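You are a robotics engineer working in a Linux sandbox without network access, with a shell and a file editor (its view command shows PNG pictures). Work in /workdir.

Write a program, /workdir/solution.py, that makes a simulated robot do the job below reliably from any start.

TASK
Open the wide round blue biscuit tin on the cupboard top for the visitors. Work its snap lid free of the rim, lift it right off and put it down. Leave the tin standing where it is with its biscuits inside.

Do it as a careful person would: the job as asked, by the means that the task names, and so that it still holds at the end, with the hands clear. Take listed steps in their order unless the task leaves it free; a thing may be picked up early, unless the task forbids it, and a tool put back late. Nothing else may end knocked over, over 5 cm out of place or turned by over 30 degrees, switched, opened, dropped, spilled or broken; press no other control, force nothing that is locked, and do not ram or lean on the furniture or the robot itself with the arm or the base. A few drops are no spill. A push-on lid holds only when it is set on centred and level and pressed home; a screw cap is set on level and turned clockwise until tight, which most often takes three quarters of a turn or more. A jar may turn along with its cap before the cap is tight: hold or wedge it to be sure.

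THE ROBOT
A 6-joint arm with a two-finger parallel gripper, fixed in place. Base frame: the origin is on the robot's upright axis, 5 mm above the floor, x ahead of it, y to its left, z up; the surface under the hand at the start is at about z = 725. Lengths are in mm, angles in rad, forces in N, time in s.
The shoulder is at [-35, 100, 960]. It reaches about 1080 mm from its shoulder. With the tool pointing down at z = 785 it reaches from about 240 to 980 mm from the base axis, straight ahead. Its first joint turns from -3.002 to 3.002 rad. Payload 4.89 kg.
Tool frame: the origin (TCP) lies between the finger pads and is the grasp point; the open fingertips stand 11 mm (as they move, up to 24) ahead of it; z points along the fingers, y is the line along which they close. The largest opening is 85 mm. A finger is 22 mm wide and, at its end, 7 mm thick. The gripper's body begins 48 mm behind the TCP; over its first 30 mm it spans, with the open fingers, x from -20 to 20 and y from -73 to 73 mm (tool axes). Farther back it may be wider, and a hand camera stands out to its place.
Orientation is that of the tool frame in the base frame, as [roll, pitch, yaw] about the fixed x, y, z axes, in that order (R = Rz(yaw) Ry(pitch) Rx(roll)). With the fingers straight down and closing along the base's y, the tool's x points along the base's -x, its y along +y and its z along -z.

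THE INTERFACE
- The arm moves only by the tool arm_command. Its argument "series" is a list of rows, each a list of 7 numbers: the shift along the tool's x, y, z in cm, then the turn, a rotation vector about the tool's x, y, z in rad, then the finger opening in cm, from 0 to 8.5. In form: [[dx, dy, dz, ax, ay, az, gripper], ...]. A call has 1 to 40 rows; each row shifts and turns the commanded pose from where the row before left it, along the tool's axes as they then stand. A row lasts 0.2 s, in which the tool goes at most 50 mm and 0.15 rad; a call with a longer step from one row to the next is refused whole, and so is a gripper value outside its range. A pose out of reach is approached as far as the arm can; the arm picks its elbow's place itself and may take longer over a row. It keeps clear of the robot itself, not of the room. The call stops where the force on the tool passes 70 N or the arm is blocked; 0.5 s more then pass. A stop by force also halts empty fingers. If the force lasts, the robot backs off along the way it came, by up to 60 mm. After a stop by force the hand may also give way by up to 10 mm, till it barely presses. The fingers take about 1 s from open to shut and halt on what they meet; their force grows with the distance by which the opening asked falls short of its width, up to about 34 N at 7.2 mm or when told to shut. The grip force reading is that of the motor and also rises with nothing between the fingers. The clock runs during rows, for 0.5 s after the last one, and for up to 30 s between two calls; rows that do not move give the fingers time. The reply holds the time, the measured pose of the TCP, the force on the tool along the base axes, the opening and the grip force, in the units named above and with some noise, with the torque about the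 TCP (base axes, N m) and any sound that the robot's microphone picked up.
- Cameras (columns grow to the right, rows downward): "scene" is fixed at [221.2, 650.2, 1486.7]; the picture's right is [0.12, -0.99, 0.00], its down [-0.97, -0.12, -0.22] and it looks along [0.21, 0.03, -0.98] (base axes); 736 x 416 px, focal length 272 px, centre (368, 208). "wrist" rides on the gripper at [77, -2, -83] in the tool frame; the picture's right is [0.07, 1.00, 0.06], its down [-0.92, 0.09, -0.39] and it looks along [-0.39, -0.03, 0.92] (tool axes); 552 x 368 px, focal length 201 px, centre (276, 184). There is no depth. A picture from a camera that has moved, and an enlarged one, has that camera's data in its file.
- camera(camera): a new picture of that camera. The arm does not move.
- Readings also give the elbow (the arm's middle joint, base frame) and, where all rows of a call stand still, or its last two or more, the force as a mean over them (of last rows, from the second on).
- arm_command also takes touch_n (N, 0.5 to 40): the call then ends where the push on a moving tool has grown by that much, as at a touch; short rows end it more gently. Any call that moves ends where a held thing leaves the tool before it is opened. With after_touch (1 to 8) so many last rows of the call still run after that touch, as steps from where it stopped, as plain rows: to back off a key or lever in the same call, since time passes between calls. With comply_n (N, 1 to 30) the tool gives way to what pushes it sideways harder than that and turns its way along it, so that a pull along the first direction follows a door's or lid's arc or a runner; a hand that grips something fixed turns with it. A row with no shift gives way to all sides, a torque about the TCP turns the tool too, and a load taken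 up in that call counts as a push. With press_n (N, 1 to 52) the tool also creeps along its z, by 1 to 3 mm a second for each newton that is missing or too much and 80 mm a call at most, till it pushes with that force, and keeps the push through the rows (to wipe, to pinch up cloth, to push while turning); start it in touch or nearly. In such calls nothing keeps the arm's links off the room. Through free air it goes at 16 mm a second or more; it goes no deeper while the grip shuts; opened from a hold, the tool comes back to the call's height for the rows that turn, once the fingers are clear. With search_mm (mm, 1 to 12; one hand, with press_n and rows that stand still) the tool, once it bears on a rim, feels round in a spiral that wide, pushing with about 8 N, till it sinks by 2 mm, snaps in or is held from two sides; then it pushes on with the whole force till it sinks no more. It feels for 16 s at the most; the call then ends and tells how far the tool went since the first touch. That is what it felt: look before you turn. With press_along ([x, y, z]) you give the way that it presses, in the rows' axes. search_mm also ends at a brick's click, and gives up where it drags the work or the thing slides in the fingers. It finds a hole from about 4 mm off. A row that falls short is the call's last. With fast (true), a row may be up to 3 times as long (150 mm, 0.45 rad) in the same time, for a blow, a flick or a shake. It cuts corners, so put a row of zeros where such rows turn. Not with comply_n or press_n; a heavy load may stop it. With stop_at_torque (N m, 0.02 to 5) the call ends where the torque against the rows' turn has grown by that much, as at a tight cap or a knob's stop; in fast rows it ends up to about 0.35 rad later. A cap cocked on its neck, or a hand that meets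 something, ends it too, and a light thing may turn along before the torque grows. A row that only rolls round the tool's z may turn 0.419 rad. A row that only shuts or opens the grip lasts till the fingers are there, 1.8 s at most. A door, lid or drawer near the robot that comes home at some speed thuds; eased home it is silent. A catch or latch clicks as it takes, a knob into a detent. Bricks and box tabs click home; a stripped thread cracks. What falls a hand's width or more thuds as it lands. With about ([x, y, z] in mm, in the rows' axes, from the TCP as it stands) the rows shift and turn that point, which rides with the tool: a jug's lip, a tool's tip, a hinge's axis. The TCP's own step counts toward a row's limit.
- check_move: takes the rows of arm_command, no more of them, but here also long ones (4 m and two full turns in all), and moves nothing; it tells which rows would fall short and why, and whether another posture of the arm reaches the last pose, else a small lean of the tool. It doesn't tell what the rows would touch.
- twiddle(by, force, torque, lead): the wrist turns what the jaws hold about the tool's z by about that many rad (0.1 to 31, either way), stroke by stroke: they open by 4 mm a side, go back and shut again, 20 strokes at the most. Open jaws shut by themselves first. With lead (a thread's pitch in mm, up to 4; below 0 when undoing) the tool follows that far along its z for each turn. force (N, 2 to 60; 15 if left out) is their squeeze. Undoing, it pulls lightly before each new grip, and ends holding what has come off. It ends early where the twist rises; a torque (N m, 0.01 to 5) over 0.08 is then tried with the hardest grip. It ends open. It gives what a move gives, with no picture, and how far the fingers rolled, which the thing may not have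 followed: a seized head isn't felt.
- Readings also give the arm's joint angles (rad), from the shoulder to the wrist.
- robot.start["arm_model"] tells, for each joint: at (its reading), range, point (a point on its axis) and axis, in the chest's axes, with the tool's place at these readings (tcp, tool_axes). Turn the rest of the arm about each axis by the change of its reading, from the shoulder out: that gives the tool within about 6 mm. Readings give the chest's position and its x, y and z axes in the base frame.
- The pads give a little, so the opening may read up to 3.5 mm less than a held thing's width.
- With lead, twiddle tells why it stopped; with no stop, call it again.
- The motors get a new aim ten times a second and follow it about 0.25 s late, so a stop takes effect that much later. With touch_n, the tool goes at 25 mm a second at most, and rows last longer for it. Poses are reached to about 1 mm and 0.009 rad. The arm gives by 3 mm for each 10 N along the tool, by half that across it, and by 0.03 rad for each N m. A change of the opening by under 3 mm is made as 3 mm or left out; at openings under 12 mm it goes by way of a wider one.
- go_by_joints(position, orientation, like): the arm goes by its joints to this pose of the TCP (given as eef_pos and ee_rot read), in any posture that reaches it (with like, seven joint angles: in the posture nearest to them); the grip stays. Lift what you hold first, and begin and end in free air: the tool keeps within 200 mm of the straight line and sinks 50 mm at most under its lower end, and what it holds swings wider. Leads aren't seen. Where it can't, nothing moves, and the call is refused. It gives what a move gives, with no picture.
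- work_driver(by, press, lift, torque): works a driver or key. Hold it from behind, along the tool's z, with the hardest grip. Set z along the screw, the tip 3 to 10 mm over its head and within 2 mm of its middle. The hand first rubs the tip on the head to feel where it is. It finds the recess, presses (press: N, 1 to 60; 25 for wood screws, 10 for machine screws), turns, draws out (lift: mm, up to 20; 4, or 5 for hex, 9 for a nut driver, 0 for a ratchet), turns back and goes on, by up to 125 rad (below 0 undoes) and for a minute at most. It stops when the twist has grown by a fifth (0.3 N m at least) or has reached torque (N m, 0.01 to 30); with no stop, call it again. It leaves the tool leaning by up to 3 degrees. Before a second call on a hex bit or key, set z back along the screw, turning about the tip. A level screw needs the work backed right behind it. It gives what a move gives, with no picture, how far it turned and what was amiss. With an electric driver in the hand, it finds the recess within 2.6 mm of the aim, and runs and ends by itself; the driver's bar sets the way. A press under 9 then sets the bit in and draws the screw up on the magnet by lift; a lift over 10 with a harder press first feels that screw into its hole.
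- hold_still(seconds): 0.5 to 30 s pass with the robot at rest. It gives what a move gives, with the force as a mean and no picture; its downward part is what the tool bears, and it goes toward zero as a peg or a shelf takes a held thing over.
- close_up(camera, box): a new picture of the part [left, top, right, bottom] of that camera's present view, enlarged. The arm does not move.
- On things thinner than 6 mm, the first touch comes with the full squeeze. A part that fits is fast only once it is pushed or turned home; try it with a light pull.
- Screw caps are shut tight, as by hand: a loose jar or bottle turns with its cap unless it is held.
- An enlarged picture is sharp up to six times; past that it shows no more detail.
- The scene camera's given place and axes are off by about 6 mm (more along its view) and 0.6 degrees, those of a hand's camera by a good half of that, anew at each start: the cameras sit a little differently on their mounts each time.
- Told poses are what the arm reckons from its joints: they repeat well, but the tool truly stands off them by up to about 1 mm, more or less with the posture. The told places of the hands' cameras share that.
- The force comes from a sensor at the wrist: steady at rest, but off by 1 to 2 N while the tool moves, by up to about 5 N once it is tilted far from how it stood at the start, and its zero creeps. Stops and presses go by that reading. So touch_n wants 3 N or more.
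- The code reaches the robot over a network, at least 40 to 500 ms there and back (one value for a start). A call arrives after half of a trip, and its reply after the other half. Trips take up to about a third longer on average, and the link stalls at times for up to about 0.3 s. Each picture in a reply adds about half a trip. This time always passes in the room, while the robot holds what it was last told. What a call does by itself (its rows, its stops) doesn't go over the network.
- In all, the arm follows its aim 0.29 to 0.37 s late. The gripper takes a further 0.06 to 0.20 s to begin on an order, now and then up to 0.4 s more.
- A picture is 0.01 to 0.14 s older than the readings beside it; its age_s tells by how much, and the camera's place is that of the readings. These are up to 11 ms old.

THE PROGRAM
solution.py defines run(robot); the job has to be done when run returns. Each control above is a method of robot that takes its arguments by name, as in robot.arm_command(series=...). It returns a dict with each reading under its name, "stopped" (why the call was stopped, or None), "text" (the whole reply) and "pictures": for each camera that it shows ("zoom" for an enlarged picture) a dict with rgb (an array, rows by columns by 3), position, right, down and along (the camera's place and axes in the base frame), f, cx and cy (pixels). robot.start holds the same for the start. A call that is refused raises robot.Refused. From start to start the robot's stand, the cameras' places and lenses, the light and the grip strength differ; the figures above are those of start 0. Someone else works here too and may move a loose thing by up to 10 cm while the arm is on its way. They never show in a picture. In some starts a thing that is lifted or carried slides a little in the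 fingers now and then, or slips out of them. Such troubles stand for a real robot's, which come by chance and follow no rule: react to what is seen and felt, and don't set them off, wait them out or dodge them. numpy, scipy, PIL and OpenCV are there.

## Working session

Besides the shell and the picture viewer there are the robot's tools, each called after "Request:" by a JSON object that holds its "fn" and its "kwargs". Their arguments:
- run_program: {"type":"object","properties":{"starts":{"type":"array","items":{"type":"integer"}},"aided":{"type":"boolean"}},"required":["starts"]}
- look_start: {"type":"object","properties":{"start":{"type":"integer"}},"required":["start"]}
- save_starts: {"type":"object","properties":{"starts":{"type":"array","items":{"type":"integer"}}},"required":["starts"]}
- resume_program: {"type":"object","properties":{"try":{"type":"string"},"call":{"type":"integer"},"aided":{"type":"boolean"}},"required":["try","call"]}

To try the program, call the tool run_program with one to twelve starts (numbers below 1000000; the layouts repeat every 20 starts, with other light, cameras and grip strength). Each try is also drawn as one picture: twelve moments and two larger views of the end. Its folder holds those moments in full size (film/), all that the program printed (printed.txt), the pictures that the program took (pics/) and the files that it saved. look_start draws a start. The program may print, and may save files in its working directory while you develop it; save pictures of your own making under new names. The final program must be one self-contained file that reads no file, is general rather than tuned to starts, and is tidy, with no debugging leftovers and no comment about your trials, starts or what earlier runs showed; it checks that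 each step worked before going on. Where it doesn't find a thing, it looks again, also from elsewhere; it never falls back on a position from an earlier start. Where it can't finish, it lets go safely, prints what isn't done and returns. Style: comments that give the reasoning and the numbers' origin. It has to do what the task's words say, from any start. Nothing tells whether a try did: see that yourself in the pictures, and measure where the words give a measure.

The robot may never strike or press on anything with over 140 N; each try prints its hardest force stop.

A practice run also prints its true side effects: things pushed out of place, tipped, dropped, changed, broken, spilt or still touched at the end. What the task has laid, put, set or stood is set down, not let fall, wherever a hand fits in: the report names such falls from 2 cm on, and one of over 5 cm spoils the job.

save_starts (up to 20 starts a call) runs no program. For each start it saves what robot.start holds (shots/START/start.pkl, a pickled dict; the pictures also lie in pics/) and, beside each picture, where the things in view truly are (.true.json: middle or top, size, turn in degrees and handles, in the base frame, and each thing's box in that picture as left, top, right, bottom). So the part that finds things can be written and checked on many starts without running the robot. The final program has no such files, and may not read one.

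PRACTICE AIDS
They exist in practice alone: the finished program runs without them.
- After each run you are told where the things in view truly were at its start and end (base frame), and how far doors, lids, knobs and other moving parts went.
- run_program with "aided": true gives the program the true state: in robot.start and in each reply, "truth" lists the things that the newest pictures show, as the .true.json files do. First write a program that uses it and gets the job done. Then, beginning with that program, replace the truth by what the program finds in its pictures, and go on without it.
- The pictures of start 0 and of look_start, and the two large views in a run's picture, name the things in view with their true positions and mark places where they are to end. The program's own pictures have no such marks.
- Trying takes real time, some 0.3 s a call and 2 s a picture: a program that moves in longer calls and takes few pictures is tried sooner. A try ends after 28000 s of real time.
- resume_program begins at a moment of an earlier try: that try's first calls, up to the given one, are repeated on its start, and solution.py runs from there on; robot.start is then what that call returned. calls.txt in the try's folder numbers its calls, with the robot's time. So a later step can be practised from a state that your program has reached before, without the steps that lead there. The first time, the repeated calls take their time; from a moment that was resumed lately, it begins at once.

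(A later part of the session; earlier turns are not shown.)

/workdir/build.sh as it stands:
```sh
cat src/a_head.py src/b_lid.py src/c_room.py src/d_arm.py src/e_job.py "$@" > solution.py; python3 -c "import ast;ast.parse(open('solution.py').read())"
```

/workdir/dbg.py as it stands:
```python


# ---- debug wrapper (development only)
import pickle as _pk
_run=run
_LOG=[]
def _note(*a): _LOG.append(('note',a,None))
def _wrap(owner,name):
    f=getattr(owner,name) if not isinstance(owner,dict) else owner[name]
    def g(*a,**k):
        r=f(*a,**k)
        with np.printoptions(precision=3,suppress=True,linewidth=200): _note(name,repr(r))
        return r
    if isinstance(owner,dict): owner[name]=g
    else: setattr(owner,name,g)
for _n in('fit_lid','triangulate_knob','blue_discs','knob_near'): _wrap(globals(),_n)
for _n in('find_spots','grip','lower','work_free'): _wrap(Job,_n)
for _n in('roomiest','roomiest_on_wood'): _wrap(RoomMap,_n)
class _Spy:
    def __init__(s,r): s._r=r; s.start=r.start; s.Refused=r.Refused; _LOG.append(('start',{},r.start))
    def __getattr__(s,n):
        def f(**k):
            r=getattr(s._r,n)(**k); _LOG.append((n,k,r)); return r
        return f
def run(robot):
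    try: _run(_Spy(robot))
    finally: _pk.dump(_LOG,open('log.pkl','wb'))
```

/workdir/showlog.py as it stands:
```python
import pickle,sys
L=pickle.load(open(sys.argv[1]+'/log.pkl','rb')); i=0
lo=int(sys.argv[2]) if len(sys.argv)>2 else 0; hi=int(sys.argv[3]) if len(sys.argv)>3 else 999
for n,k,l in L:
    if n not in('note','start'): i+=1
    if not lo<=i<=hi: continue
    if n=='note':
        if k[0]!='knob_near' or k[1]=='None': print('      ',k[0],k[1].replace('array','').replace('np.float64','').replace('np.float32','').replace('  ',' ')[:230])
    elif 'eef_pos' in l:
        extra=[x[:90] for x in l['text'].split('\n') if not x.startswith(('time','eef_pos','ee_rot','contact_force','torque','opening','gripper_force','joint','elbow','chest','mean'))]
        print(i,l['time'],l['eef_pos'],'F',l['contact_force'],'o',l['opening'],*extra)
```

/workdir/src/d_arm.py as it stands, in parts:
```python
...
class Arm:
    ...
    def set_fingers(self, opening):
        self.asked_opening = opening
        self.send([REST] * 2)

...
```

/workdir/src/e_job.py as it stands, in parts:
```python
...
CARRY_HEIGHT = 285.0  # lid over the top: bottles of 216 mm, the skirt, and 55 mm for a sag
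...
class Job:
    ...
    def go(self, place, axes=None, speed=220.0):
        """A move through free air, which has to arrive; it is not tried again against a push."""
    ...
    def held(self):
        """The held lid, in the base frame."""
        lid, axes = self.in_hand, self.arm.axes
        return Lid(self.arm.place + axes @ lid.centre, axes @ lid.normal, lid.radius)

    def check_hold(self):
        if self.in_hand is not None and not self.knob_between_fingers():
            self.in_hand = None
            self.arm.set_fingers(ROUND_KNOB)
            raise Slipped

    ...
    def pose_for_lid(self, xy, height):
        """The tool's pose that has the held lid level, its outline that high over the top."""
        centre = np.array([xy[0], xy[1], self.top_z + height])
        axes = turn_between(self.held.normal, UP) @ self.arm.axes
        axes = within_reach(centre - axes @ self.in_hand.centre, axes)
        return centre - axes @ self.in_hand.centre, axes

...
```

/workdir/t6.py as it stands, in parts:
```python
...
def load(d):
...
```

Request:
{"fn": "run_program", "kwargs": {"starts": [1011,1012,1013,1014,1015,1016,1017,1018,1019,1020,1021,1022]}}

```text
start 1011: the program ran to its end; ended at 132 s after 69 calls; force stops 0; side effects: none; picture: runs/019_start1011/film.png
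truly, at the start (base frame, mm): biscuit tin middle [504.0, 678.0, 767.0], turned -85.0 degrees; paper cup middle [284.0, 572.0, 781.0], turned -95.0 degrees
truly, at the end (base frame, mm): biscuit tin middle [504.0, 678.0, 767.0], turned -85.0 degrees; lid middle [543.0, 406.0, 935.0], turned -125.0 degrees; lid middle [596.0, 482.0, 935.0], turned -7.0 degrees; water bottle middle [543.0, 406.0, 831.0], turned -125.0 degrees; lid middle [549.0, 247.0, 745.0], turned -87.0 degrees; water bottle middle [596.0, 482.0, 831.0], turned -7.0 degrees; tea towel middle [377.0, 290.0, 727.0], its own corners [[201.0, 388.0, 724.0], [203.0, 384.0, 726.0], [209.0, 385.0, 729.0], [214.0, 386.0, 731.0]], 26% lying open; paper cup middle [446.0, 516.0, 781.0], turned 18.0 degrees
The tin stands open in its place, and its lid lies on the cupboard top.

start 1012: the program ran to its end; ended at 137 s after 70 calls; force stops 0; side effects: none; picture: runs/019_start1012/film.png
truly, at the start (base frame, mm): biscuit tin middle [543.0, 661.0, 763.0], turned -89.0 degrees; lid middle [560.0, 386.0, 930.0], turned -129.0 degrees; water bottle middle [560.0, 386.0, 827.0], turned -129.0 degrees; tea towel middle [386.0, 281.0, 723.0], its own corners [[219.0, 394.0, 718.0], [220.0, 389.0, 720.0], [227.0, 390.0, 724.0], [232.0, 390.0, 726.0]], 27% lying open; water bottle middle [572.0, 504.0, 827.0], turned -36.0 degrees; paper cup middle [374.0, 479.0, 776.0], turned 42.0 degrees
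truly, at the end (base frame, mm): biscuit tin middle [543.0, 661.0, 763.0], turned -89.0 degrees; lid middle [560.0, 386.0, 930.0], turned -129.0 degrees; water bottle middle [560.0, 386.0, 827.0], turned -129.0 degrees; lid middle [572.0, 504.0, 930.0], turned -36.0 degrees; lid middle [560.0, 226.0, 741.0], turned -90.0 degrees; water bottle middle [572.0, 504.0, 827.0], turned -36.0 degrees; tea towel middle [386.0, 282.0, 723.0], its own corners [[218.0, 394.0, 719.0], [220.0, 389.0, 721.0], [227.0, 390.0, 724.0], [231.0, 390.0, 726.0]], 26% lying open; paper cup middle [374.0, 479.0, 776.0], turned 42.0 degrees
The tin stands open in its place, and its lid lies on the cupboard top.

start 1013: the program ran to its end; ended at 130 s after 68 calls; force stops 0; side effects: none; picture: runs/019_start1013/film.png
truly, at the start (base frame, mm): biscuit tin middle [538.0, 704.0, 781.0], turned -88.0 degrees; paper cup middle [346.0, 643.0, 795.0], turned -138.0 degrees; paper cup middle [400.0, 505.0, 795.0], turned -8.0 degrees; paper cup middle [344.0, 759.0, 795.0], turned -39.0 degrees; lid middle [565.0, 430.0, 949.0], turned -127.0 degrees; tea towel middle [395.0, 319.0, 742.0], its own corners [[223.0, 426.0, 736.0], [225.0, 421.0, 739.0], [231.0, 423.0, 743.0], [236.0, 423.0, 745.0]], 27% lying open
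truly, at the end (base frame, mm): biscuit tin middle [538.0, 704.0, 781.0], turned -88.0 degrees; lid middle [565.0, 430.0, 949.0], turned -127.0 degrees; water bottle middle [565.0, 430.0, 845.0], turned -127.0 degrees; lid middle [618.0, 549.0, 949.0], turned -7.0 degrees; lid middle [568.0, 269.0, 759.0], turned -87.0 degrees; water bottle middle [618.0, 549.0, 845.0], turned -7.0 degrees; tea towel middle [394.0, 321.0, 742.0], its own corners [[223.0, 426.0, 736.0], [225.0, 421.0, 739.0], [231.0, 423.0, 743.0], [236.0, 423.0, 745.0]], 26% lying open; paper cup middle [400.0, 505.0, 795.0], turned -8.0 degrees
The tin stands open in its place, and its lid lies on the cupboard top.

start 1014: the program ran to its end; ended at 129 s after 68 calls; force stops 0; side effects: none; picture: runs/019_start1014/film.png
truly, at the start (base frame, mm): biscuit tin middle [569.0, 624.0, 778.0], turned -90.0 degrees; lid middle [585.0, 349.0, 945.0], turned -130.0 degrees; water bottle middle [585.0, 349.0, 842.0], turned -130.0 degrees; lid middle [660.0, 423.0, 945.0], turned -72.0 degrees; tea towel middle [410.0, 245.0, 738.0], its own corners [[243.0, 358.0, 733.0], [245.0, 354.0, 735.0], [251.0, 355.0, 739.0], [256.0, 355.0, 741.0]], 27% lying open; water bottle middle [660.0, 423.0, 842.0], turned -72.0 degrees; paper cup middle [479.0, 428.0, 791.0], turned -28.0 degrees
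truly, at the end (base frame, mm): biscuit tin middle [569.0, 624.0, 778.0], turned -90.0 degrees; lid middle [585.0, 349.0, 945.0], turned -130.0 degrees; lid middle [660.0, 423.0, 945.0], turned -72.0 degrees; water bottle middle [585.0, 349.0, 842.0], turned -130.0 degrees; lid middle [580.0, 187.0, 756.0], turned -90.0 degrees; water bottle middle [660.0, 423.0, 842.0], turned -72.0 degrees; tea towel middle [410.0, 246.0, 738.0], its own corners [[243.0, 358.0, 732.0], [244.0, 354.0, 735.0], [251.0, 355.0, 739.0], [256.0, 355.0, 741.0]], 25% lying open; paper cup middle [479.0, 428.0, 791.0], turned -28.0 degrees
The tin stands open in its place, and its lid lies on the cupboard top.

start 1015: the program ran to its end; ended at 149 s after 67 calls; force stops 0; side effects: none; picture: runs/019_start1015/film.png
truly, at the start (base frame, mm): biscuit tin middle [587.0, 640.0, 776.0], turned -90.0 degrees; paper cup middle [418.0, 597.0, 790.0], turned -83.0 degrees; paper cup middle [435.0, 456.0, 790.0], turned 39.0 degrees; lid middle [600.0, 365.0, 944.0], turned -130.0 degrees; paper cup middle [340.0, 692.0, 790.0], turned -24.0 degrees; lid middle [673.0, 444.0, 944.0], turned -61.0 degrees; lid middle [587.0, 640.0, 822.0], turned -90.0 degrees; water bottle middle [600.0, 365.0, 840.0], turned -130.0 degrees; water bottle middle [673.0, 444.0, 840.0], turned -61.0 degrees; tea towel middle [425.0, 262.0, 736.0], its own corners [[259.0, 377.0, 731.0], [260.0, 372.0, 734.0], [267.0, 374.0, 738.0], [272.0, 374.0, 740.0]], 27% lying open
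truly, at the end (base frame, mm): biscuit tin middle [587.0, 640.0, 776.0], turned -90.0 degrees; lid middle [600.0, 365.0, 944.0], turned -130.0 degrees; lid middle [673.0, 444.0, 944.0], turned -61.0 degrees; water bottle middle [600.0, 365.0, 840.0], turned -130.0 degrees; lid middle [595.0, 204.0, 754.0], turned -90.0 degrees; water bottle middle [673.0, 444.0, 840.0], turned -61.0 degrees; tea towel middle [424.0, 265.0, 736.0], its own corners [[258.0, 378.0, 732.0], [259.0, 373.0, 735.0], [266.0, 375.0, 738.0], [271.0, 375.0, 740.0]], 25% lying open; paper cup middle [435.0, 456.0, 790.0], turned 39.0 degrees
The tin stands open in its place, and its lid lies on the cupboard top.

start 1016: the program ran to its end; ended at 138 s after 68 calls; force stops 0; side effects: none; picture: runs/019_start1016/film.png
truly, at the start (base frame, mm): biscuit tin middle [521.0, 657.0, 773.0], turned -86.0 degrees; paper cup middle [273.0, 575.0, 786.0], turned -135.0 degrees; paper cup middle [354.0, 472.0, 786.0], turned -18.0 degrees; paper cup middle [337.0, 678.0, 786.0], turned -81.0 degrees; lid middle [557.0, 384.0, 940.0], turned -126.0 degrees; tea towel middle [390.0, 268.0, 733.0], its own corners [[215.0, 369.0, 728.0], [217.0, 364.0, 730.0], [224.0, 366.0, 734.0], [229.0, 366.0, 736.0]], 27% lying open; water bottle middle [557.0, 384.0, 837.0], turned -126.0 degrees; lid middle [521.0, 657.0, 818.0], turned -86.0 degrees; lid middle [628.0, 454.0, 940.0], turned -101.0 degrees; teaspoon middle [322.0, 790.0, 737.0], turned 20.0 degrees
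truly, at the end (base frame, mm): biscuit tin middle [521.0, 657.0, 773.0], turned -86.0 degrees; lid middle [557.0, 384.0, 940.0], turned -126.0 degrees; lid middle [628.0, 454.0, 940.0], turned -101.0 degrees; water bottle middle [557.0, 384.0, 837.0], turned -126.0 degrees; lid middle [564.0, 227.0, 751.0], turned -86.0 degrees; water bottle middle [628.0, 454.0, 837.0], turned -101.0 degrees; tea towel middle [390.0, 269.0, 733.0], its own corners [[215.0, 369.0, 729.0], [217.0, 364.0, 731.0], [223.0, 366.0, 734.0], [228.0, 366.0, 736.0]], 26% lying open; paper cup middle [354.0, 472.0, 786.0], turned -18.0 degrees
The tin stands open in its place, and its lid lies on the cupboard top.

start 1017: the program ran to its end; ended at 144 s after 68 calls; force stops 0; side effects: none; picture: runs/019_start1017/film.png
truly, at the start (base frame, mm): biscuit tin middle [548.0, 650.0, 777.0], turned -91.0 degrees; lid middle [560.0, 375.0, 945.0], turned -131.0 degrees; tea towel middle [384.0, 273.0, 737.0], its own corners [[219.0, 389.0, 732.0], [221.0, 384.0, 735.0], [227.0, 385.0, 739.0], [232.0, 385.0, 741.0]], 27% lying open; water bottle middle [560.0, 375.0, 841.0], turned -131.0 degrees; lid middle [552.0, 487.0, 945.0], turned -38.0 degrees; water bottle middle [552.0, 487.0, 841.0], turned -38.0 degrees; paper cup middle [443.0, 501.0, 791.0], turned -28.0 degrees
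truly, at the end (base frame, mm): biscuit tin middle [548.0, 650.0, 777.0], turned -91.0 degrees; lid middle [560.0, 375.0, 945.0], turned -131.0 degrees; lid middle [552.0, 487.0, 945.0], turned -38.0 degrees; water bottle middle [560.0, 375.0, 841.0], turned -131.0 degrees; lid middle [554.0, 218.0, 755.0], turned -91.0 degrees; water bottle middle [552.0, 487.0, 841.0], turned -38.0 degrees; tea towel middle [384.0, 274.0, 737.0], its own corners [[219.0, 389.0, 734.0], [220.0, 384.0, 736.0], [227.0, 386.0, 739.0], [231.0, 386.0, 741.0]], 26% lying open; paper cup middle [443.0, 501.0, 791.0], turned -28.0 degrees
The tin stands open in its place, and its lid lies on the cupboard top.

start 1018: the program ran to its end; ended at 127 s after 68 calls; force stops 0; side effects: none; picture: runs/019_start1018/film.png
truly, at the start (base frame, mm): biscuit tin middle [539.0, 693.0, 771.0], turned -89.0 degrees; paper cup middle [319.0, 636.0, 784.0], turned -145.0 degrees; paper cup middle [301.0, 767.0, 784.0], turned -23.0 degrees
truly, at the end (base frame, mm): biscuit tin middle [539.0, 693.0, 771.0], turned -89.0 degrees; lid middle [559.0, 418.0, 938.0], turned -129.0 degrees; lid middle [577.0, 530.0, 938.0], turned -51.0 degrees; water bottle middle [559.0, 418.0, 835.0], turned -129.0 degrees; lid middle [558.0, 257.0, 749.0], turned -87.0 degrees; water bottle middle [577.0, 530.0, 835.0], turned -51.0 degrees; tea towel middle [385.0, 312.0, 731.0], its own corners [[217.0, 422.0, 726.0], [218.0, 418.0, 728.0], [225.0, 419.0, 732.0], [230.0, 419.0, 734.0]], 26% lying open; paper cup middle [404.0, 503.0, 784.0], turned 69.0 degrees
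The tin stands open in its place, and its lid lies on the cupboard top.

start 1019: the program ran to its end; ended at 127 s after 69 calls; force stops 0; side effects: none; picture: runs/019_start1019/film.png
truly, at the start (base frame, mm): biscuit tin middle [551.0, 617.0, 763.0], turned -90.0 degrees; paper cup middle [358.0, 443.0, 777.0], turned 60.0 degrees; lid middle [565.0, 342.0, 931.0], turned -130.0 degrees; tea towel middle [390.0, 239.0, 724.0], its own corners [[224.0, 354.0, 718.0], [225.0, 349.0, 721.0], [232.0, 350.0, 725.0], [236.0, 350.0, 727.0]], 27% lying open; paper cup middle [386.0, 565.0, 777.0], turned -140.0 degrees; water bottle middle [565.0, 342.0, 827.0], turned -130.0 degrees; lid middle [640.0, 449.0, 931.0], turned -67.0 degrees; paper cup middle [300.0, 682.0, 777.0], turned -39.0 degrees; water bottle middle [640.0, 449.0, 827.0], turned -67.0 degrees; lid middle [551.0, 617.0, 809.0], turned -90.0 degrees
truly, at the end (base frame, mm): biscuit tin middle [551.0, 617.0, 763.0], turned -90.0 degrees; lid middle [565.0, 342.0, 931.0], turned -130.0 degrees; water bottle middle [565.0, 342.0, 827.0], turned -130.0 degrees; lid middle [640.0, 449.0, 931.0], turned -67.0 degrees; lid middle [566.0, 180.0, 741.0], turned -90.0 degrees; water bottle middle [640.0, 449.0, 827.0], turned -67.0 degrees; tea towel middle [390.0, 241.0, 724.0], its own corners [[223.0, 354.0, 719.0], [225.0, 349.0, 722.0], [231.0, 350.0, 725.0], [236.0, 350.0, 727.0]], 26% lying open
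The tin stands open in its place, and its lid lies on the cupboard top.

start 1020: the program ran to its end; ended at 138 s after 68 calls; force stops 0; side effects: none; picture: runs/019_start1020/film.png
truly, at the start (base frame, mm): biscuit tin middle [580.0, 634.0, 767.0], turned -92.0 degrees; lid middle [584.0, 358.0, 935.0], turned -132.0 degrees; water bottle middle [584.0, 358.0, 831.0], turned -132.0 degrees; lid middle [586.0, 476.0, 935.0], turned -60.0 degrees; water bottle middle [586.0, 476.0, 831.0], turned -60.0 degrees; paper cup middle [464.0, 438.0, 781.0], turned 13.0 degrees; tea towel middle [405.0, 262.0, 728.0], its own corners [[243.0, 383.0, 722.0], [245.0, 378.0, 725.0], [251.0, 379.0, 729.0], [256.0, 379.0, 731.0]], 27% lying open; lid middle [580.0, 634.0, 813.0], turned -92.0 degrees; paper cup middle [342.0, 570.0, 781.0], turned -165.0 degrees
truly, at the end (base frame, mm): biscuit tin middle [580.0, 634.0, 767.0], turned -92.0 degrees; lid middle [584.0, 358.0, 935.0], turned -132.0 degrees; lid middle [586.0, 476.0, 935.0], turned -60.0 degrees; water bottle middle [584.0, 358.0, 831.0], turned -132.0 degrees; lid middle [571.0, 198.0, 745.0], turned -93.0 degrees; water bottle middle [586.0, 476.0, 831.0], turned -60.0 degrees; tea towel middle [405.0, 267.0, 728.0], its own corners [[242.0, 385.0, 724.0], [244.0, 380.0, 726.0], [250.0, 381.0, 729.0], [255.0, 381.0, 731.0]], 26% lying open; paper cup middle [464.0, 438.0, 781.0], turned 13.0 degrees
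The tin stands open in its place, and its lid lies on the cupboard top.

start 1021: the program ran to its end; ended at 126 s after 68 calls; force stops 0; side effects: none; picture: runs/019_start1021/film.png
truly, at the start (base frame, mm): biscuit tin middle [517.0, 646.0, 765.0], turned -89.0 degrees; lid middle [537.0, 371.0, 933.0], turned -129.0 degrees; water bottle middle [537.0, 371.0, 829.0], turned -129.0 degrees; tea towel middle [364.0, 265.0, 725.0], its own corners [[195.0, 376.0, 720.0], [197.0, 372.0, 723.0], [203.0, 373.0, 727.0], [208.0, 373.0, 729.0]], 27% lying open; lid middle [616.0, 488.0, 933.0], turned -26.0 degrees; light switch rocker middle [672.0, -261.0, 1186.0], turned to 7.0 degrees (shut -7.0, open 7.0); water bottle middle [616.0, 488.0, 829.0], turned -26.0 degrees
truly, at the end (base frame, mm): biscuit tin middle [517.0, 646.0, 765.0], turned -89.0 degrees; lid middle [537.0, 371.0, 933.0], turned -129.0 degrees; water bottle middle [537.0, 371.0, 829.0], turned -129.0 degrees; lid middle [616.0, 488.0, 933.0], turned -26.0 degrees; lid middle [535.0, 216.0, 743.0], turned -89.0 degrees; water bottle middle [616.0, 488.0, 829.0], turned -26.0 degrees; tea towel middle [364.0, 266.0, 725.0], its own corners [[195.0, 377.0, 722.0], [196.0, 372.0, 724.0], [203.0, 373.0, 727.0], [208.0, 373.0, 729.0]], 26% lying open; paper cup middle [365.0, 473.0, 779.0], turned 61.0 degrees
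truly, parts that move: light switch rocker turns from -7 (shut) to 7 (open) degrees: 7 at the start, 7 to 7 on the way, 7 at the end
The tin stands open in its place, and its lid lies on the cupboard top.

start 1022: the program ran to its end; ended at 129 s after 67 calls; force stops 0; side effects: none; picture: runs/019_start1022/film.png
truly, at the start (base frame, mm): biscuit tin middle [521.0, 636.0, 771.0], turned -88.0 degrees; paper cup middle [323.0, 528.0, 785.0], turned 171.0 degrees; paper cup middle [344.0, 669.0, 785.0], turned -37.0 degrees; paper cup middle [431.0, 484.0, 785.0], turned 28.0 degrees
truly, at the end (base frame, mm): biscuit tin middle [521.0, 636.0, 771.0], turned -88.0 degrees; lid middle [547.0, 362.0, 939.0], turned -128.0 degrees; water bottle middle [547.0, 362.0, 835.0], turned -128.0 degrees; lid middle [595.0, 495.0, 939.0], turned -70.0 degrees; lid middle [547.0, 205.0, 749.0], turned -90.0 degrees; tea towel middle [376.0, 253.0, 732.0], its own corners [[205.0, 360.0, 727.0], [207.0, 355.0, 730.0], [213.0, 356.0, 733.0], [218.0, 357.0, 735.0]], 26% lying open; water bottle middle [595.0, 495.0, 835.0], turned -70.0 degrees; paper cup middle [431.0, 484.0, 785.0], turned 28.0 degrees
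The tin stands open in its place, and its lid lies on the cupboard top.
```

```bash
cd /workdir && cat > slide_stats.py <<'E'
import pickle,glob,numpy as np
from scipy.spatial.transform import Rotation as R
for d in sorted(glob.glob('runs/01[2-5]_*')+glob.glob('runs/00[5-9]_*')+glob.glob('runs/01[01]_*')):
    try: L=pickle.load(open(d+'/log.pkl','rb'))
    except Exception: continue
    out=[]; last=None
    for e in L:
        l=e[2] if isinstance(e,tuple) else e
        if not l: continue
        if 'eef_pos' in l: last=l
        if last is None or last['opening']>23: continue
        lid=[o for o in l.get('truth',[]) if o['name']=='lid' and o['size'][0]>150]
        if lid:
            A=R.from_euler('xyz',last['ee_rot']).as_matrix()
            p=(np.array(lid[0]['handles'][0])-last['eef_pos'])@A
            out.append((last['time'],p[0],p[2],lid[0]['tilt'],last['opening'],last['gripper_force']))
    if len(out)>3:
        o=np.array(out)
        if np.ptp(o[:,2])>1.8 or np.ptp(o[:,1])>1.8:
            print(d,'grip',o[0,5].round(0),' '.join(f"{t:.0f}s:({x:.0f},{z:.1f},{k:.0f}d)" for t,x,z,k,_,_ in out[::2]))
        else: print(d,'steady',o[:,2].mean().round(1),'grip',o[0,5].round(0))
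E
python3 slide_stats.py | grep -v steady; python3 slide_stats.py | grep steady | awk '{printf "%s/%s ",$3,$5}'
```

```text
runs/009_start17 grip 25.0 55s:(-0,15.3,0d) 59s:(-0,14.6,0d) 62s:(-0,15.3,0d) 66s:(-0,15.4,0d) 72s:(-0,17.2,1d) 76s:(0,19.1,5d) 80s:(-0,19.3,1d) 84s:(0,19.2,2d)
runs/009_start20 grip 24.0 62s:(0,14.8,0d) 66s:(1,14.9,0d) 70s:(0,14.2,0d) 74s:(-0,14.2,0d) 81s:(0,17.4,3d) 85s:(0,17.1,0d) 89s:(-0,17.1,0d) 94s:(1,16.2,2d)
runs/009_start25 grip 27.0 67s:(-1,14.5,0d) 71s:(-1,15.3,0d) 75s:(-0,14.9,0d) 79s:(-0,16.6,2d) 87s:(-0,16.8,0d) 91s:(0,16.9,0d) 95s:(0,17.3,4d) 98s:(-0,17.7,0d) 102s:(0,17.1,2d)
runs/009_start34 grip 27.0 58s:(-1,14.7,0d) 62s:(-0,13.8,0d) 65s:(-0,14.2,0d) 69s:(-0,14.2,1d) 76s:(-0,14.1,0d) 79s:(-0,14.7,0d) 83s:(-0,16.0,3d) 86s:(-1,16.4,2d)
runs/012_start0 grip 34.0 86s:(1,15.1,0d) 90s:(0,15.0,0d) 94s:(0,14.1,0d) 98s:(0,14.8,0d) 105s:(1,15.5,0d) 110s:(0,16.1,9d) 114s:(0,15.7,0d) 119s:(0,16.3,4d) 123s:(0,15.9,2d) 126s:(-0,16.2,0d) 128s:(0,16.3,0d) 134s:(0,16.7,4d) 138s:(-1,17.6,0d) 142s:(-0,16.7,0d) 147s:(0,16.9,0d) 152s:(-0,17.3,0d) 157s:(-1,17.6,5d) 161s:(-1,17.8,0d) 166s:(-1,17.8,0d) 171s:(0,17.4,1d)
runs/012_start3 grip 43.0 74s:(1,13.6,0d) 78s:(0,13.5,0d) 81s:(0,13.5,0d) 85s:(1,13.6,0d) 88s:(1,13.6,0d) 92s:(1,13.5,1d) 96s:(1,13.3,1d) 101s:(0,14.1,1d) 104s:(0,13.5,0d) 108s:(1,13.5,0d) 111s:(1,14.1,1d) 115s:(1,13.4,0d) 120s:(1,13.4,1d) 124s:(1,13.2,0d) 127s:(1,13.2,0d) 130s:(1,13.1,1d) 134s:(1,13.5,1d) 171s:(-0,14.2,0d) 175s:(-0,14.0,0d) 179s:(-0,14.0,0d) 182s:(-0,14.3,0d) 190s:(1,14.5,0d) 194s:(1,14.1,0d) 198s:(1,14.8,0d) 202s:(0,13.8,0d) 206s:(0,14.6,0d) 210s:(-0,14.6,1d)
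runs/012_start4 grip 25.0 77s:(0,15.2,0d) 81s:(0,14.6,0d) 85s:(0,14.3,0d) 90s:(0,40.5,7d) 128s:(-0,15.3,7d) 131s:(-1,14.8,7d) 136s:(0,15.2,1d) 144s:(-1,15.2,0d) 148s:(0,15.6,0d) 152s:(-0,16.1,0d) 157s:(-0,15.8,0d) 161s:(-0,15.4,0d) 165s:(-1,14.4,2d)
runs/013_start0 grip 33.0 85s:(1,14.1,0d) 89s:(1,14.1,0d) 93s:(1,13.9,0d) 99s:(1,14.1,0d) 103s:(1,13.6,0d) 110s:(1,14.3,0d) 115s:(1,16.8,1d) 120s:(1,16.8,0d) 125s:(1,16.8,0d) 130s:(1,17.5,0d) 134s:(1,16.6,1d) 179s:(436,52.6,2d)
runs/013_start23 grip 34.0 67s:(0,14.4,0d) 70s:(0,14.4,0d) 73s:(0,14.4,0d) 76s:(0,14.4,0d) 79s:(0,14.6,0d) 83s:(-0,14.7,0d) 86s:(-0,14.3,1d) 93s:(-0,15.7,5d) 96s:(0,16.2,0d) 100s:(-0,15.6,0d) 104s:(-0,16.2,0d) 108s:(-0,15.8,0d) 112s:(0,15.9,1d) 134s:(434,61.7,2d) 138s:(435,74.4,2d) 149s:(435,52.9,2d)
runs/013_start3 grip 42.0 74s:(-1,13.0,0d) 77s:(-1,13.0,0d) 81s:(-1,13.0,0d) 84s:(-0,13.2,0d) 88s:(-1,13.0,0d) 92s:(-1,13.0,0d) 99s:(0,13.6,2d) 103s:(0,13.8,0d) 107s:(-0,14.5,1d) 112s:(-0,14.3,0d) 116s:(-0,13.8,0d) 120s:(-0,13.8,1d) 144s:(435,62.5,2d) 148s:(435,74.6,2d) 160s:(434,52.5,2d)
runs/014_start106 grip 22.0 72s:(-1,14.8,0d) 76s:(-1,14.7,0d) 80s:(-1,15.3,0d) 83s:(-0,15.4,0d) 90s:(-1,18.0,6d) 94s:(-1,18.2,0d) 98s:(-1,17.4,0d) 103s:(-0,18.3,1d) 107s:(-0,17.9,1d) 111s:(-1,17.1,2d)
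runs/014_start110 grip 25.0 88s:(-0,15.0,0d) 93s:(0,15.5,0d) 98s:(-0,15.5,0d) 101s:(0,15.4,0d) 109s:(1,16.8,4d) 114s:(1,16.8,0d) 118s:(0,17.4,0d) 123s:(1,17.4,0d) 128s:(1,17.4,2d) 133s:(1,17.5,2d)
runs/014_start112 grip 26.0 80s:(1,13.8,0d) 84s:(1,14.3,0d) 88s:(0,14.3,0d) 92s:(-0,14.3,0d) 99s:(0,16.9,3d) 103s:(0,16.6,0d) 108s:(1,16.6,0d) 112s:(-1,16.1,0d) 116s:(0,16.3,1d) 121s:(-1,15.9,2d)
runs/014_start113 grip 36.0 75s:(-0,16.1,0d) 79s:(-1,15.2,0d) 83s:(-0,15.6,0d) 86s:(-1,18.0,4d) 93s:(-0,17.6,0d) 97s:(0,17.9,0d) 101s:(0,18.0,0d) 105s:(0,18.7,5d) 109s:(-0,19.3,0d) 113s:(-0,18.4,0d) 117s:(0,18.6,0d) 121s:(0,18.8,1d)
runs/015_start113 grip 36.0 81s:(0,15.3,0d) 85s:(0,14.5,0d) 88s:(1,14.9,0d) 92s:(0,15.5,0d) 99s:(1,17.4,3d) 103s:(0,17.2,0d) 107s:(1,17.2,0d) 111s:(1,16.8,0d) 115s:(1,17.5,0d) 119s:(1,16.8,1d)
runs/015_start218 grip 39.0 87s:(-1,15.1,0d) 91s:(-0,14.4,0d) 95s:(-0,14.4,0d) 99s:(-0,14.4,0d) 106s:(-0,14.9,0d) 110s:(1,14.8,0d) 115s:(0,16.5,3d) 119s:(0,16.3,0d) 123s:(0,16.2,0d) 128s:(-0,15.8,1d)
runs/015_start224 grip 23.0 73s:(1,14.9,0d) 77s:(1,14.6,0d) 81s:(1,14.5,0d) 84s:(0,15.4,0d) 91s:(1,14.9,0d) 95s:(1,14.6,1d) 99s:(1,15.2,1d) 103s:(1,17.5,2d) 107s:(1,17.5,1d) 110s:(1,16.7,2d)
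runs/015_start231 grip 25.0 80s:(-0,14.7,0d) 84s:(0,14.8,0d) 88s:(-0,13.9,0d) 91s:(-0,14.7,0d) 98s:(0,16.4,0d) 102s:(-0,16.4,0d) 107s:(0,16.7,0d) 111s:(0,16.7,0d) 115s:(0,17.0,0d) 120s:(-0,16.8,2d)
16.3/36.0 14.4/23.0 14.6/33.0 13.9/37.0 15.6/21.0 14.2/28.0 13.4/27.0 15.4/34.0 13.8/37.0 14.2/38.0 14.1/23.0 16.0/22.0 14.6/41.0 14.7/28.0 15.2/33.0 15.0/34.0 14.9/41.0 15.2/36.0 14.1/22.0 15.6/41.0 14.8/31.0 13.6/28.0 15.2/40.0 14.6/26.0 15.0/36.0 15.5/22.0 13.7/26.0 
```

```bash
cd /workdir && python3 summ.py runs/019_* | cut -c1-330; python3 showlog.py runs/019_start1011 44 64 | cut -c1-250
```

```text
== runs/019_start1011 t 131.8 calls 70 The tin stands open in its place, and its lid lies on the cupboard top.
  rooms _on_:[551, 246], 116 :[449, 262], 141 _on_:[548, 246], 118 _on_:[554, 233], 105 :[410, 288], 130 :[410, 275], 144
  shares [0.88, 0.63, 0.62, 0.59, 0.62, 0.6, 0.56, 0.53] heard [(45, 'heard: pop')]
== runs/019_start1012 t 136.6 calls 71 The tin stands open in its place, and its lid lies on the cupboard top.
  rooms _on_:[561 , 227], 112 :[525 , 233], 114 _on_:[559, 227], 114 _on_:[563, 229], 112 :[525, 231], 115 :[497, 235], 123
  shares [0.91, 0.5, 0.5, 0.47, 0.53, 0.48, 0.47, 0.5] heard [(45, 'heard: pop')]
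== runs/019_start1013 t 129.3 calls 69 The tin stands open in its place, and its lid lies on the cupboard top.
  rooms _on_:[567, 270], 116 :[475, 286], 139 _on_:[567, 269], 116 _on_:[568, 263], 112 :[489, 281], 131 :[442, 305], 144
  shares [0.92, 0.71, 0.63, 0.59, 0.66, 0.62, 0.61, 0.59] heard [(44, 'heard: pop')]
== runs/019_start1014 t 128.7 calls 69 The tin stands open in its place, and its lid lies on the cupboard top.
  rooms _on_:[582, 188], 116 :[506, 202], 132 _on_:[579, 187], 116 _on_:[580, 184 ], 115 :[477, 233], 127 :[458, 224 ], 144
  shares [0.91, 0.65, 0.66, 0.62, 0.64, 0.63, 0.57, 0.59] heard [(44, 'heard: pop')]
== runs/019_start1015 t 148.3 calls 68 The tin stands open in its place, and its lid lies on the cupboard top.
  rooms _on_:[598, 204 ], 118 :[480, 250 ], 145 _on_:[595, 204], 116 _on_:[600, 187], 100 :[487, 254], 132 :[456, 245], 144
  shares [0.95, 0.7, 0.67, 0.59, 0.65, 0.63, 0.6, 0.57] heard [(43, 'heard: pop')]
== runs/019_start1016 t 137.4 calls 69 The tin stands open in its place, and its lid lies on the cupboard top.
  rooms _on_:[573 , 229], 111 :[449 , 299], 121 _on_:[564, 225], 116 _on_:[567, 228], 114 :[516, 227], 122 :[455, 266], 130
  shares [0.92, 0.66, 0.59, 0.57, 0.63, 0.61, 0.59, 0.54] heard [(44, 'heard: pop')]
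== runs/019_start1017 t 143.0 calls 69 The tin stands open in its place, and its lid lies on the cupboard top.
  rooms _on_:[554, 215], 116 :[424, 311], 137 _on_:[553, 218], 116 _on_:[554, 214 ], 116 :[447, 252], 139 :[420, 278 ], 149
  shares [0.92, 0.65, 0.62, 0.63, 0.64, 0.62, 0.58, 0.53] heard [(44, 'heard: pop')]
== runs/019_start1018 t 126.5 calls 69 The tin stands open in its place, and its lid lies on the cupboard top.
  rooms _on_:[586 , 230], 89 :[410 , 274], 133 _on_:[556, 256], 115 _on_:[304, 498], 62 :[446, 282], 144 :[332, 274], 120
  shares [0.88, 0.68, 0.62, 0.58, 0.65, 0.63, 0.58, 0.53] heard [(44, 'heard: pop')]
== runs/019_start1019 t 127.0 calls 70 The tin stands open in its place, and its lid lies on the cupboard top.
  rooms _on_:[566, 182], 115 :[566, 182], 115 _on_:[566, 181], 115 _on_:[566, 181], 115 :[532, 185], 116 :[530, 185], 116
  shares [0.9, 0.62, 0.61, 0.6, 0.62, 0.6, 0.58, 0.56] heard [(44, 'heard: pop')]
== runs/019_start1020 t 137.1 calls 69 The tin stands open in its place, and its lid lies on the cupboard top.
  rooms _on_:[574, 199], 114 :[476, 225], 141 _on_:[572, 198], 114 _on_:[575, 186], 104 :[468, 228], 142 :[433, 240], 144
  shares [0.91, 0.67, 0.64, 0.62, 0.64, 0.65, 0.59, 0.58] heard [(44, 'heard: pop')]
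== runs/019_start1021 t 126.2 calls 69 The tin stands open in its place, and its lid lies on the cupboard top.
  rooms _on_:[536 , 210], 116 :[536 , 210], 116 _on_:[536, 214], 116 _on_:[534 , 214], 116 :[492, 216], 123 :[490 , 216], 124
  shares [0.93, 0.63, 0.57, 0.53, 0.62, 0.6, 0.57, 0.57] heard [(44, 'heard: pop')]
== runs/019_start1022 t 128.3 calls 68 The tin stands open in its place, and its lid lies on the cupboard top.
  rooms _on_:[550, 202], 115 :[552, 202], 116 _on_:[546, 203 ], 116 _on_:[547, 203], 116 :[538, 203 ], 116 :[539, 203], 116
  shares [0.9, 0.68, 0.61, 0.54, 0.62, 0.62, 0.56, 0.52] heard [(42, 'heard: pop')]
44 79.5 [504.5, 678.7, 840.4] F [0.1, 0.5, 0.2] o 20.8
       grip True
45 81.9 [505.1, 678.7, 846.2] F [-0.5, 1.0, -2.0] o 20.4 heard: pop
46 83.2 [505.1, 678.7, 846.1] F [-0.4, 0.6, -2.1] o 20.4
47 85.4 [504.3, 678.2, 861.2] F [-0.1, 0.2, -1.6] o 20.4
48 86.8 [504.3, 678.2, 861.1] F [0.0, 0.3, -1.6] o 20.4
       work_free None
49 90.1 [504.0, 678.0, 1040.3] F [-0.2, 0.0, -1.9] o 20.4
       fit_lid (Lid(centre=([ 503.397, 677.82 , 1006.393]), normal=([-0.01 , 0.002, 1.  ]), radius=(98.79104925485119)), ([-0.366, -0.135, -0.267, -0.004, 0.002, -0.  ]), (0.6333333333333333))
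51 96.8 [548.7, 246.4, 1045.5] F [0.3, 0.8, -1.1] o 20.4
       fit_lid (Lid(centre=([ 547.752, 245.772, 1011.402]), normal=([-0.002, 0.003, 1.  ]), radius=(98.79104925485119)), ([-0.366, -0.135, -0.267, -0.004, 0.002, -0.  ]), (0.6166666666666667))
53 100.8 [549.7, 247.2, 983.0] F [0.4, 0.3, -0.4] o 20.4
       fit_lid (Lid(centre=([549.331, 246.769, 949.327]), normal=([0.002, 0.001, 1.  ]), radius=(98.79104925485119)), ([-0.366, -0.135, -0.267, -0.004, 0.002, -0.  ]), (0.5916666666666667))
55 104.7 [549.7, 247.3, 922.0] F [-0.2, 0.6, -1.0] o 20.4
       fit_lid (Lid(centre=([548.797, 246.762, 888.075]), normal=([ 0.001, -0.009, 1.  ]), radius=(98.79104925485119)), ([-0.366, -0.135, -0.267, -0.004, 0.002, -0.  ]), (0.625))
57 108.6 [549.5, 246.4, 859.6] F [0.3, 0.7, -1.0] o 20.4
       fit_lid (Lid(centre=([548.726, 245.849, 825.625]), normal=([0.002, 0.  , 1.  ]), radius=(98.79104925485119)), ([-0.366, -0.135, -0.267, -0.004, 0.002, -0.  ]), (0.6))
59 112.5 [549.2, 247.4, 798.6] F [-0.1, 0.7, -0.8] o 20.4
       fit_lid (Lid(centre=([548.471, 246.693, 764.934]), normal=([0.001, 0.002, 1.  ]), radius=(98.79104925485119)), ([-0.366, -0.135, -0.267, -0.004, 0.002, -0.  ]), (0.5583333333333333))
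61 116.2 [549.4, 247.8, 775.8] F [-0.5, 0.5, 0.7] o 20.8 stopped in row 15: the force on the tool changed by as much as was asked; the commanded po
       fit_lid (Lid(centre=([548.409, 247.442, 742.269]), normal=([ 0.018, -0.031, 0.999]), radius=(98.79104925485119)), ([-0.366, -0.135, -0.267, -0.004, 0.002, -0.  ]), (0.525))
       lower True
63 117.9 [548.8, 247.6, 775.2] F [0.2, 0.5, -0.2] o 33.5
64 119.8 [549.3, 247.5, 805.1] F [-0.7, 0.7, -0.8] o 33.5
```

```bash
cd /workdir && cat > fault_carry.py <<'E'


# ---- staged fault (development only): the lid leaves the fingers part way along the carry
_carry=Job.carry_to
def _faulty(self,xy):
    if getattr(self,'_done',False): return _carry(self,xy)
    self._done=True
    f=[0.0,0.15,0.3,0.45,0.6,0.75,0.9,1.0][int(abs(self.robot.start['pictures']['scene']['position'][0])*10)%8]
    print('staged drop at fraction',f)
    c=self.held.centre
    self.go(*self.pose_for_lid(c,CARRY_HEIGHT),speed=130)
    self.go(*self.pose_for_lid(c[:2]+f*(xy-c[:2]),CARRY_HEIGHT),speed=130)
    self.arm.set_fingers(30); self.arm.set_fingers(0)
    self.check_hold()
Job.carry_to=_faulty
E
sh build.sh fault_carry.py dbg.py
```

```text
(no output)
```

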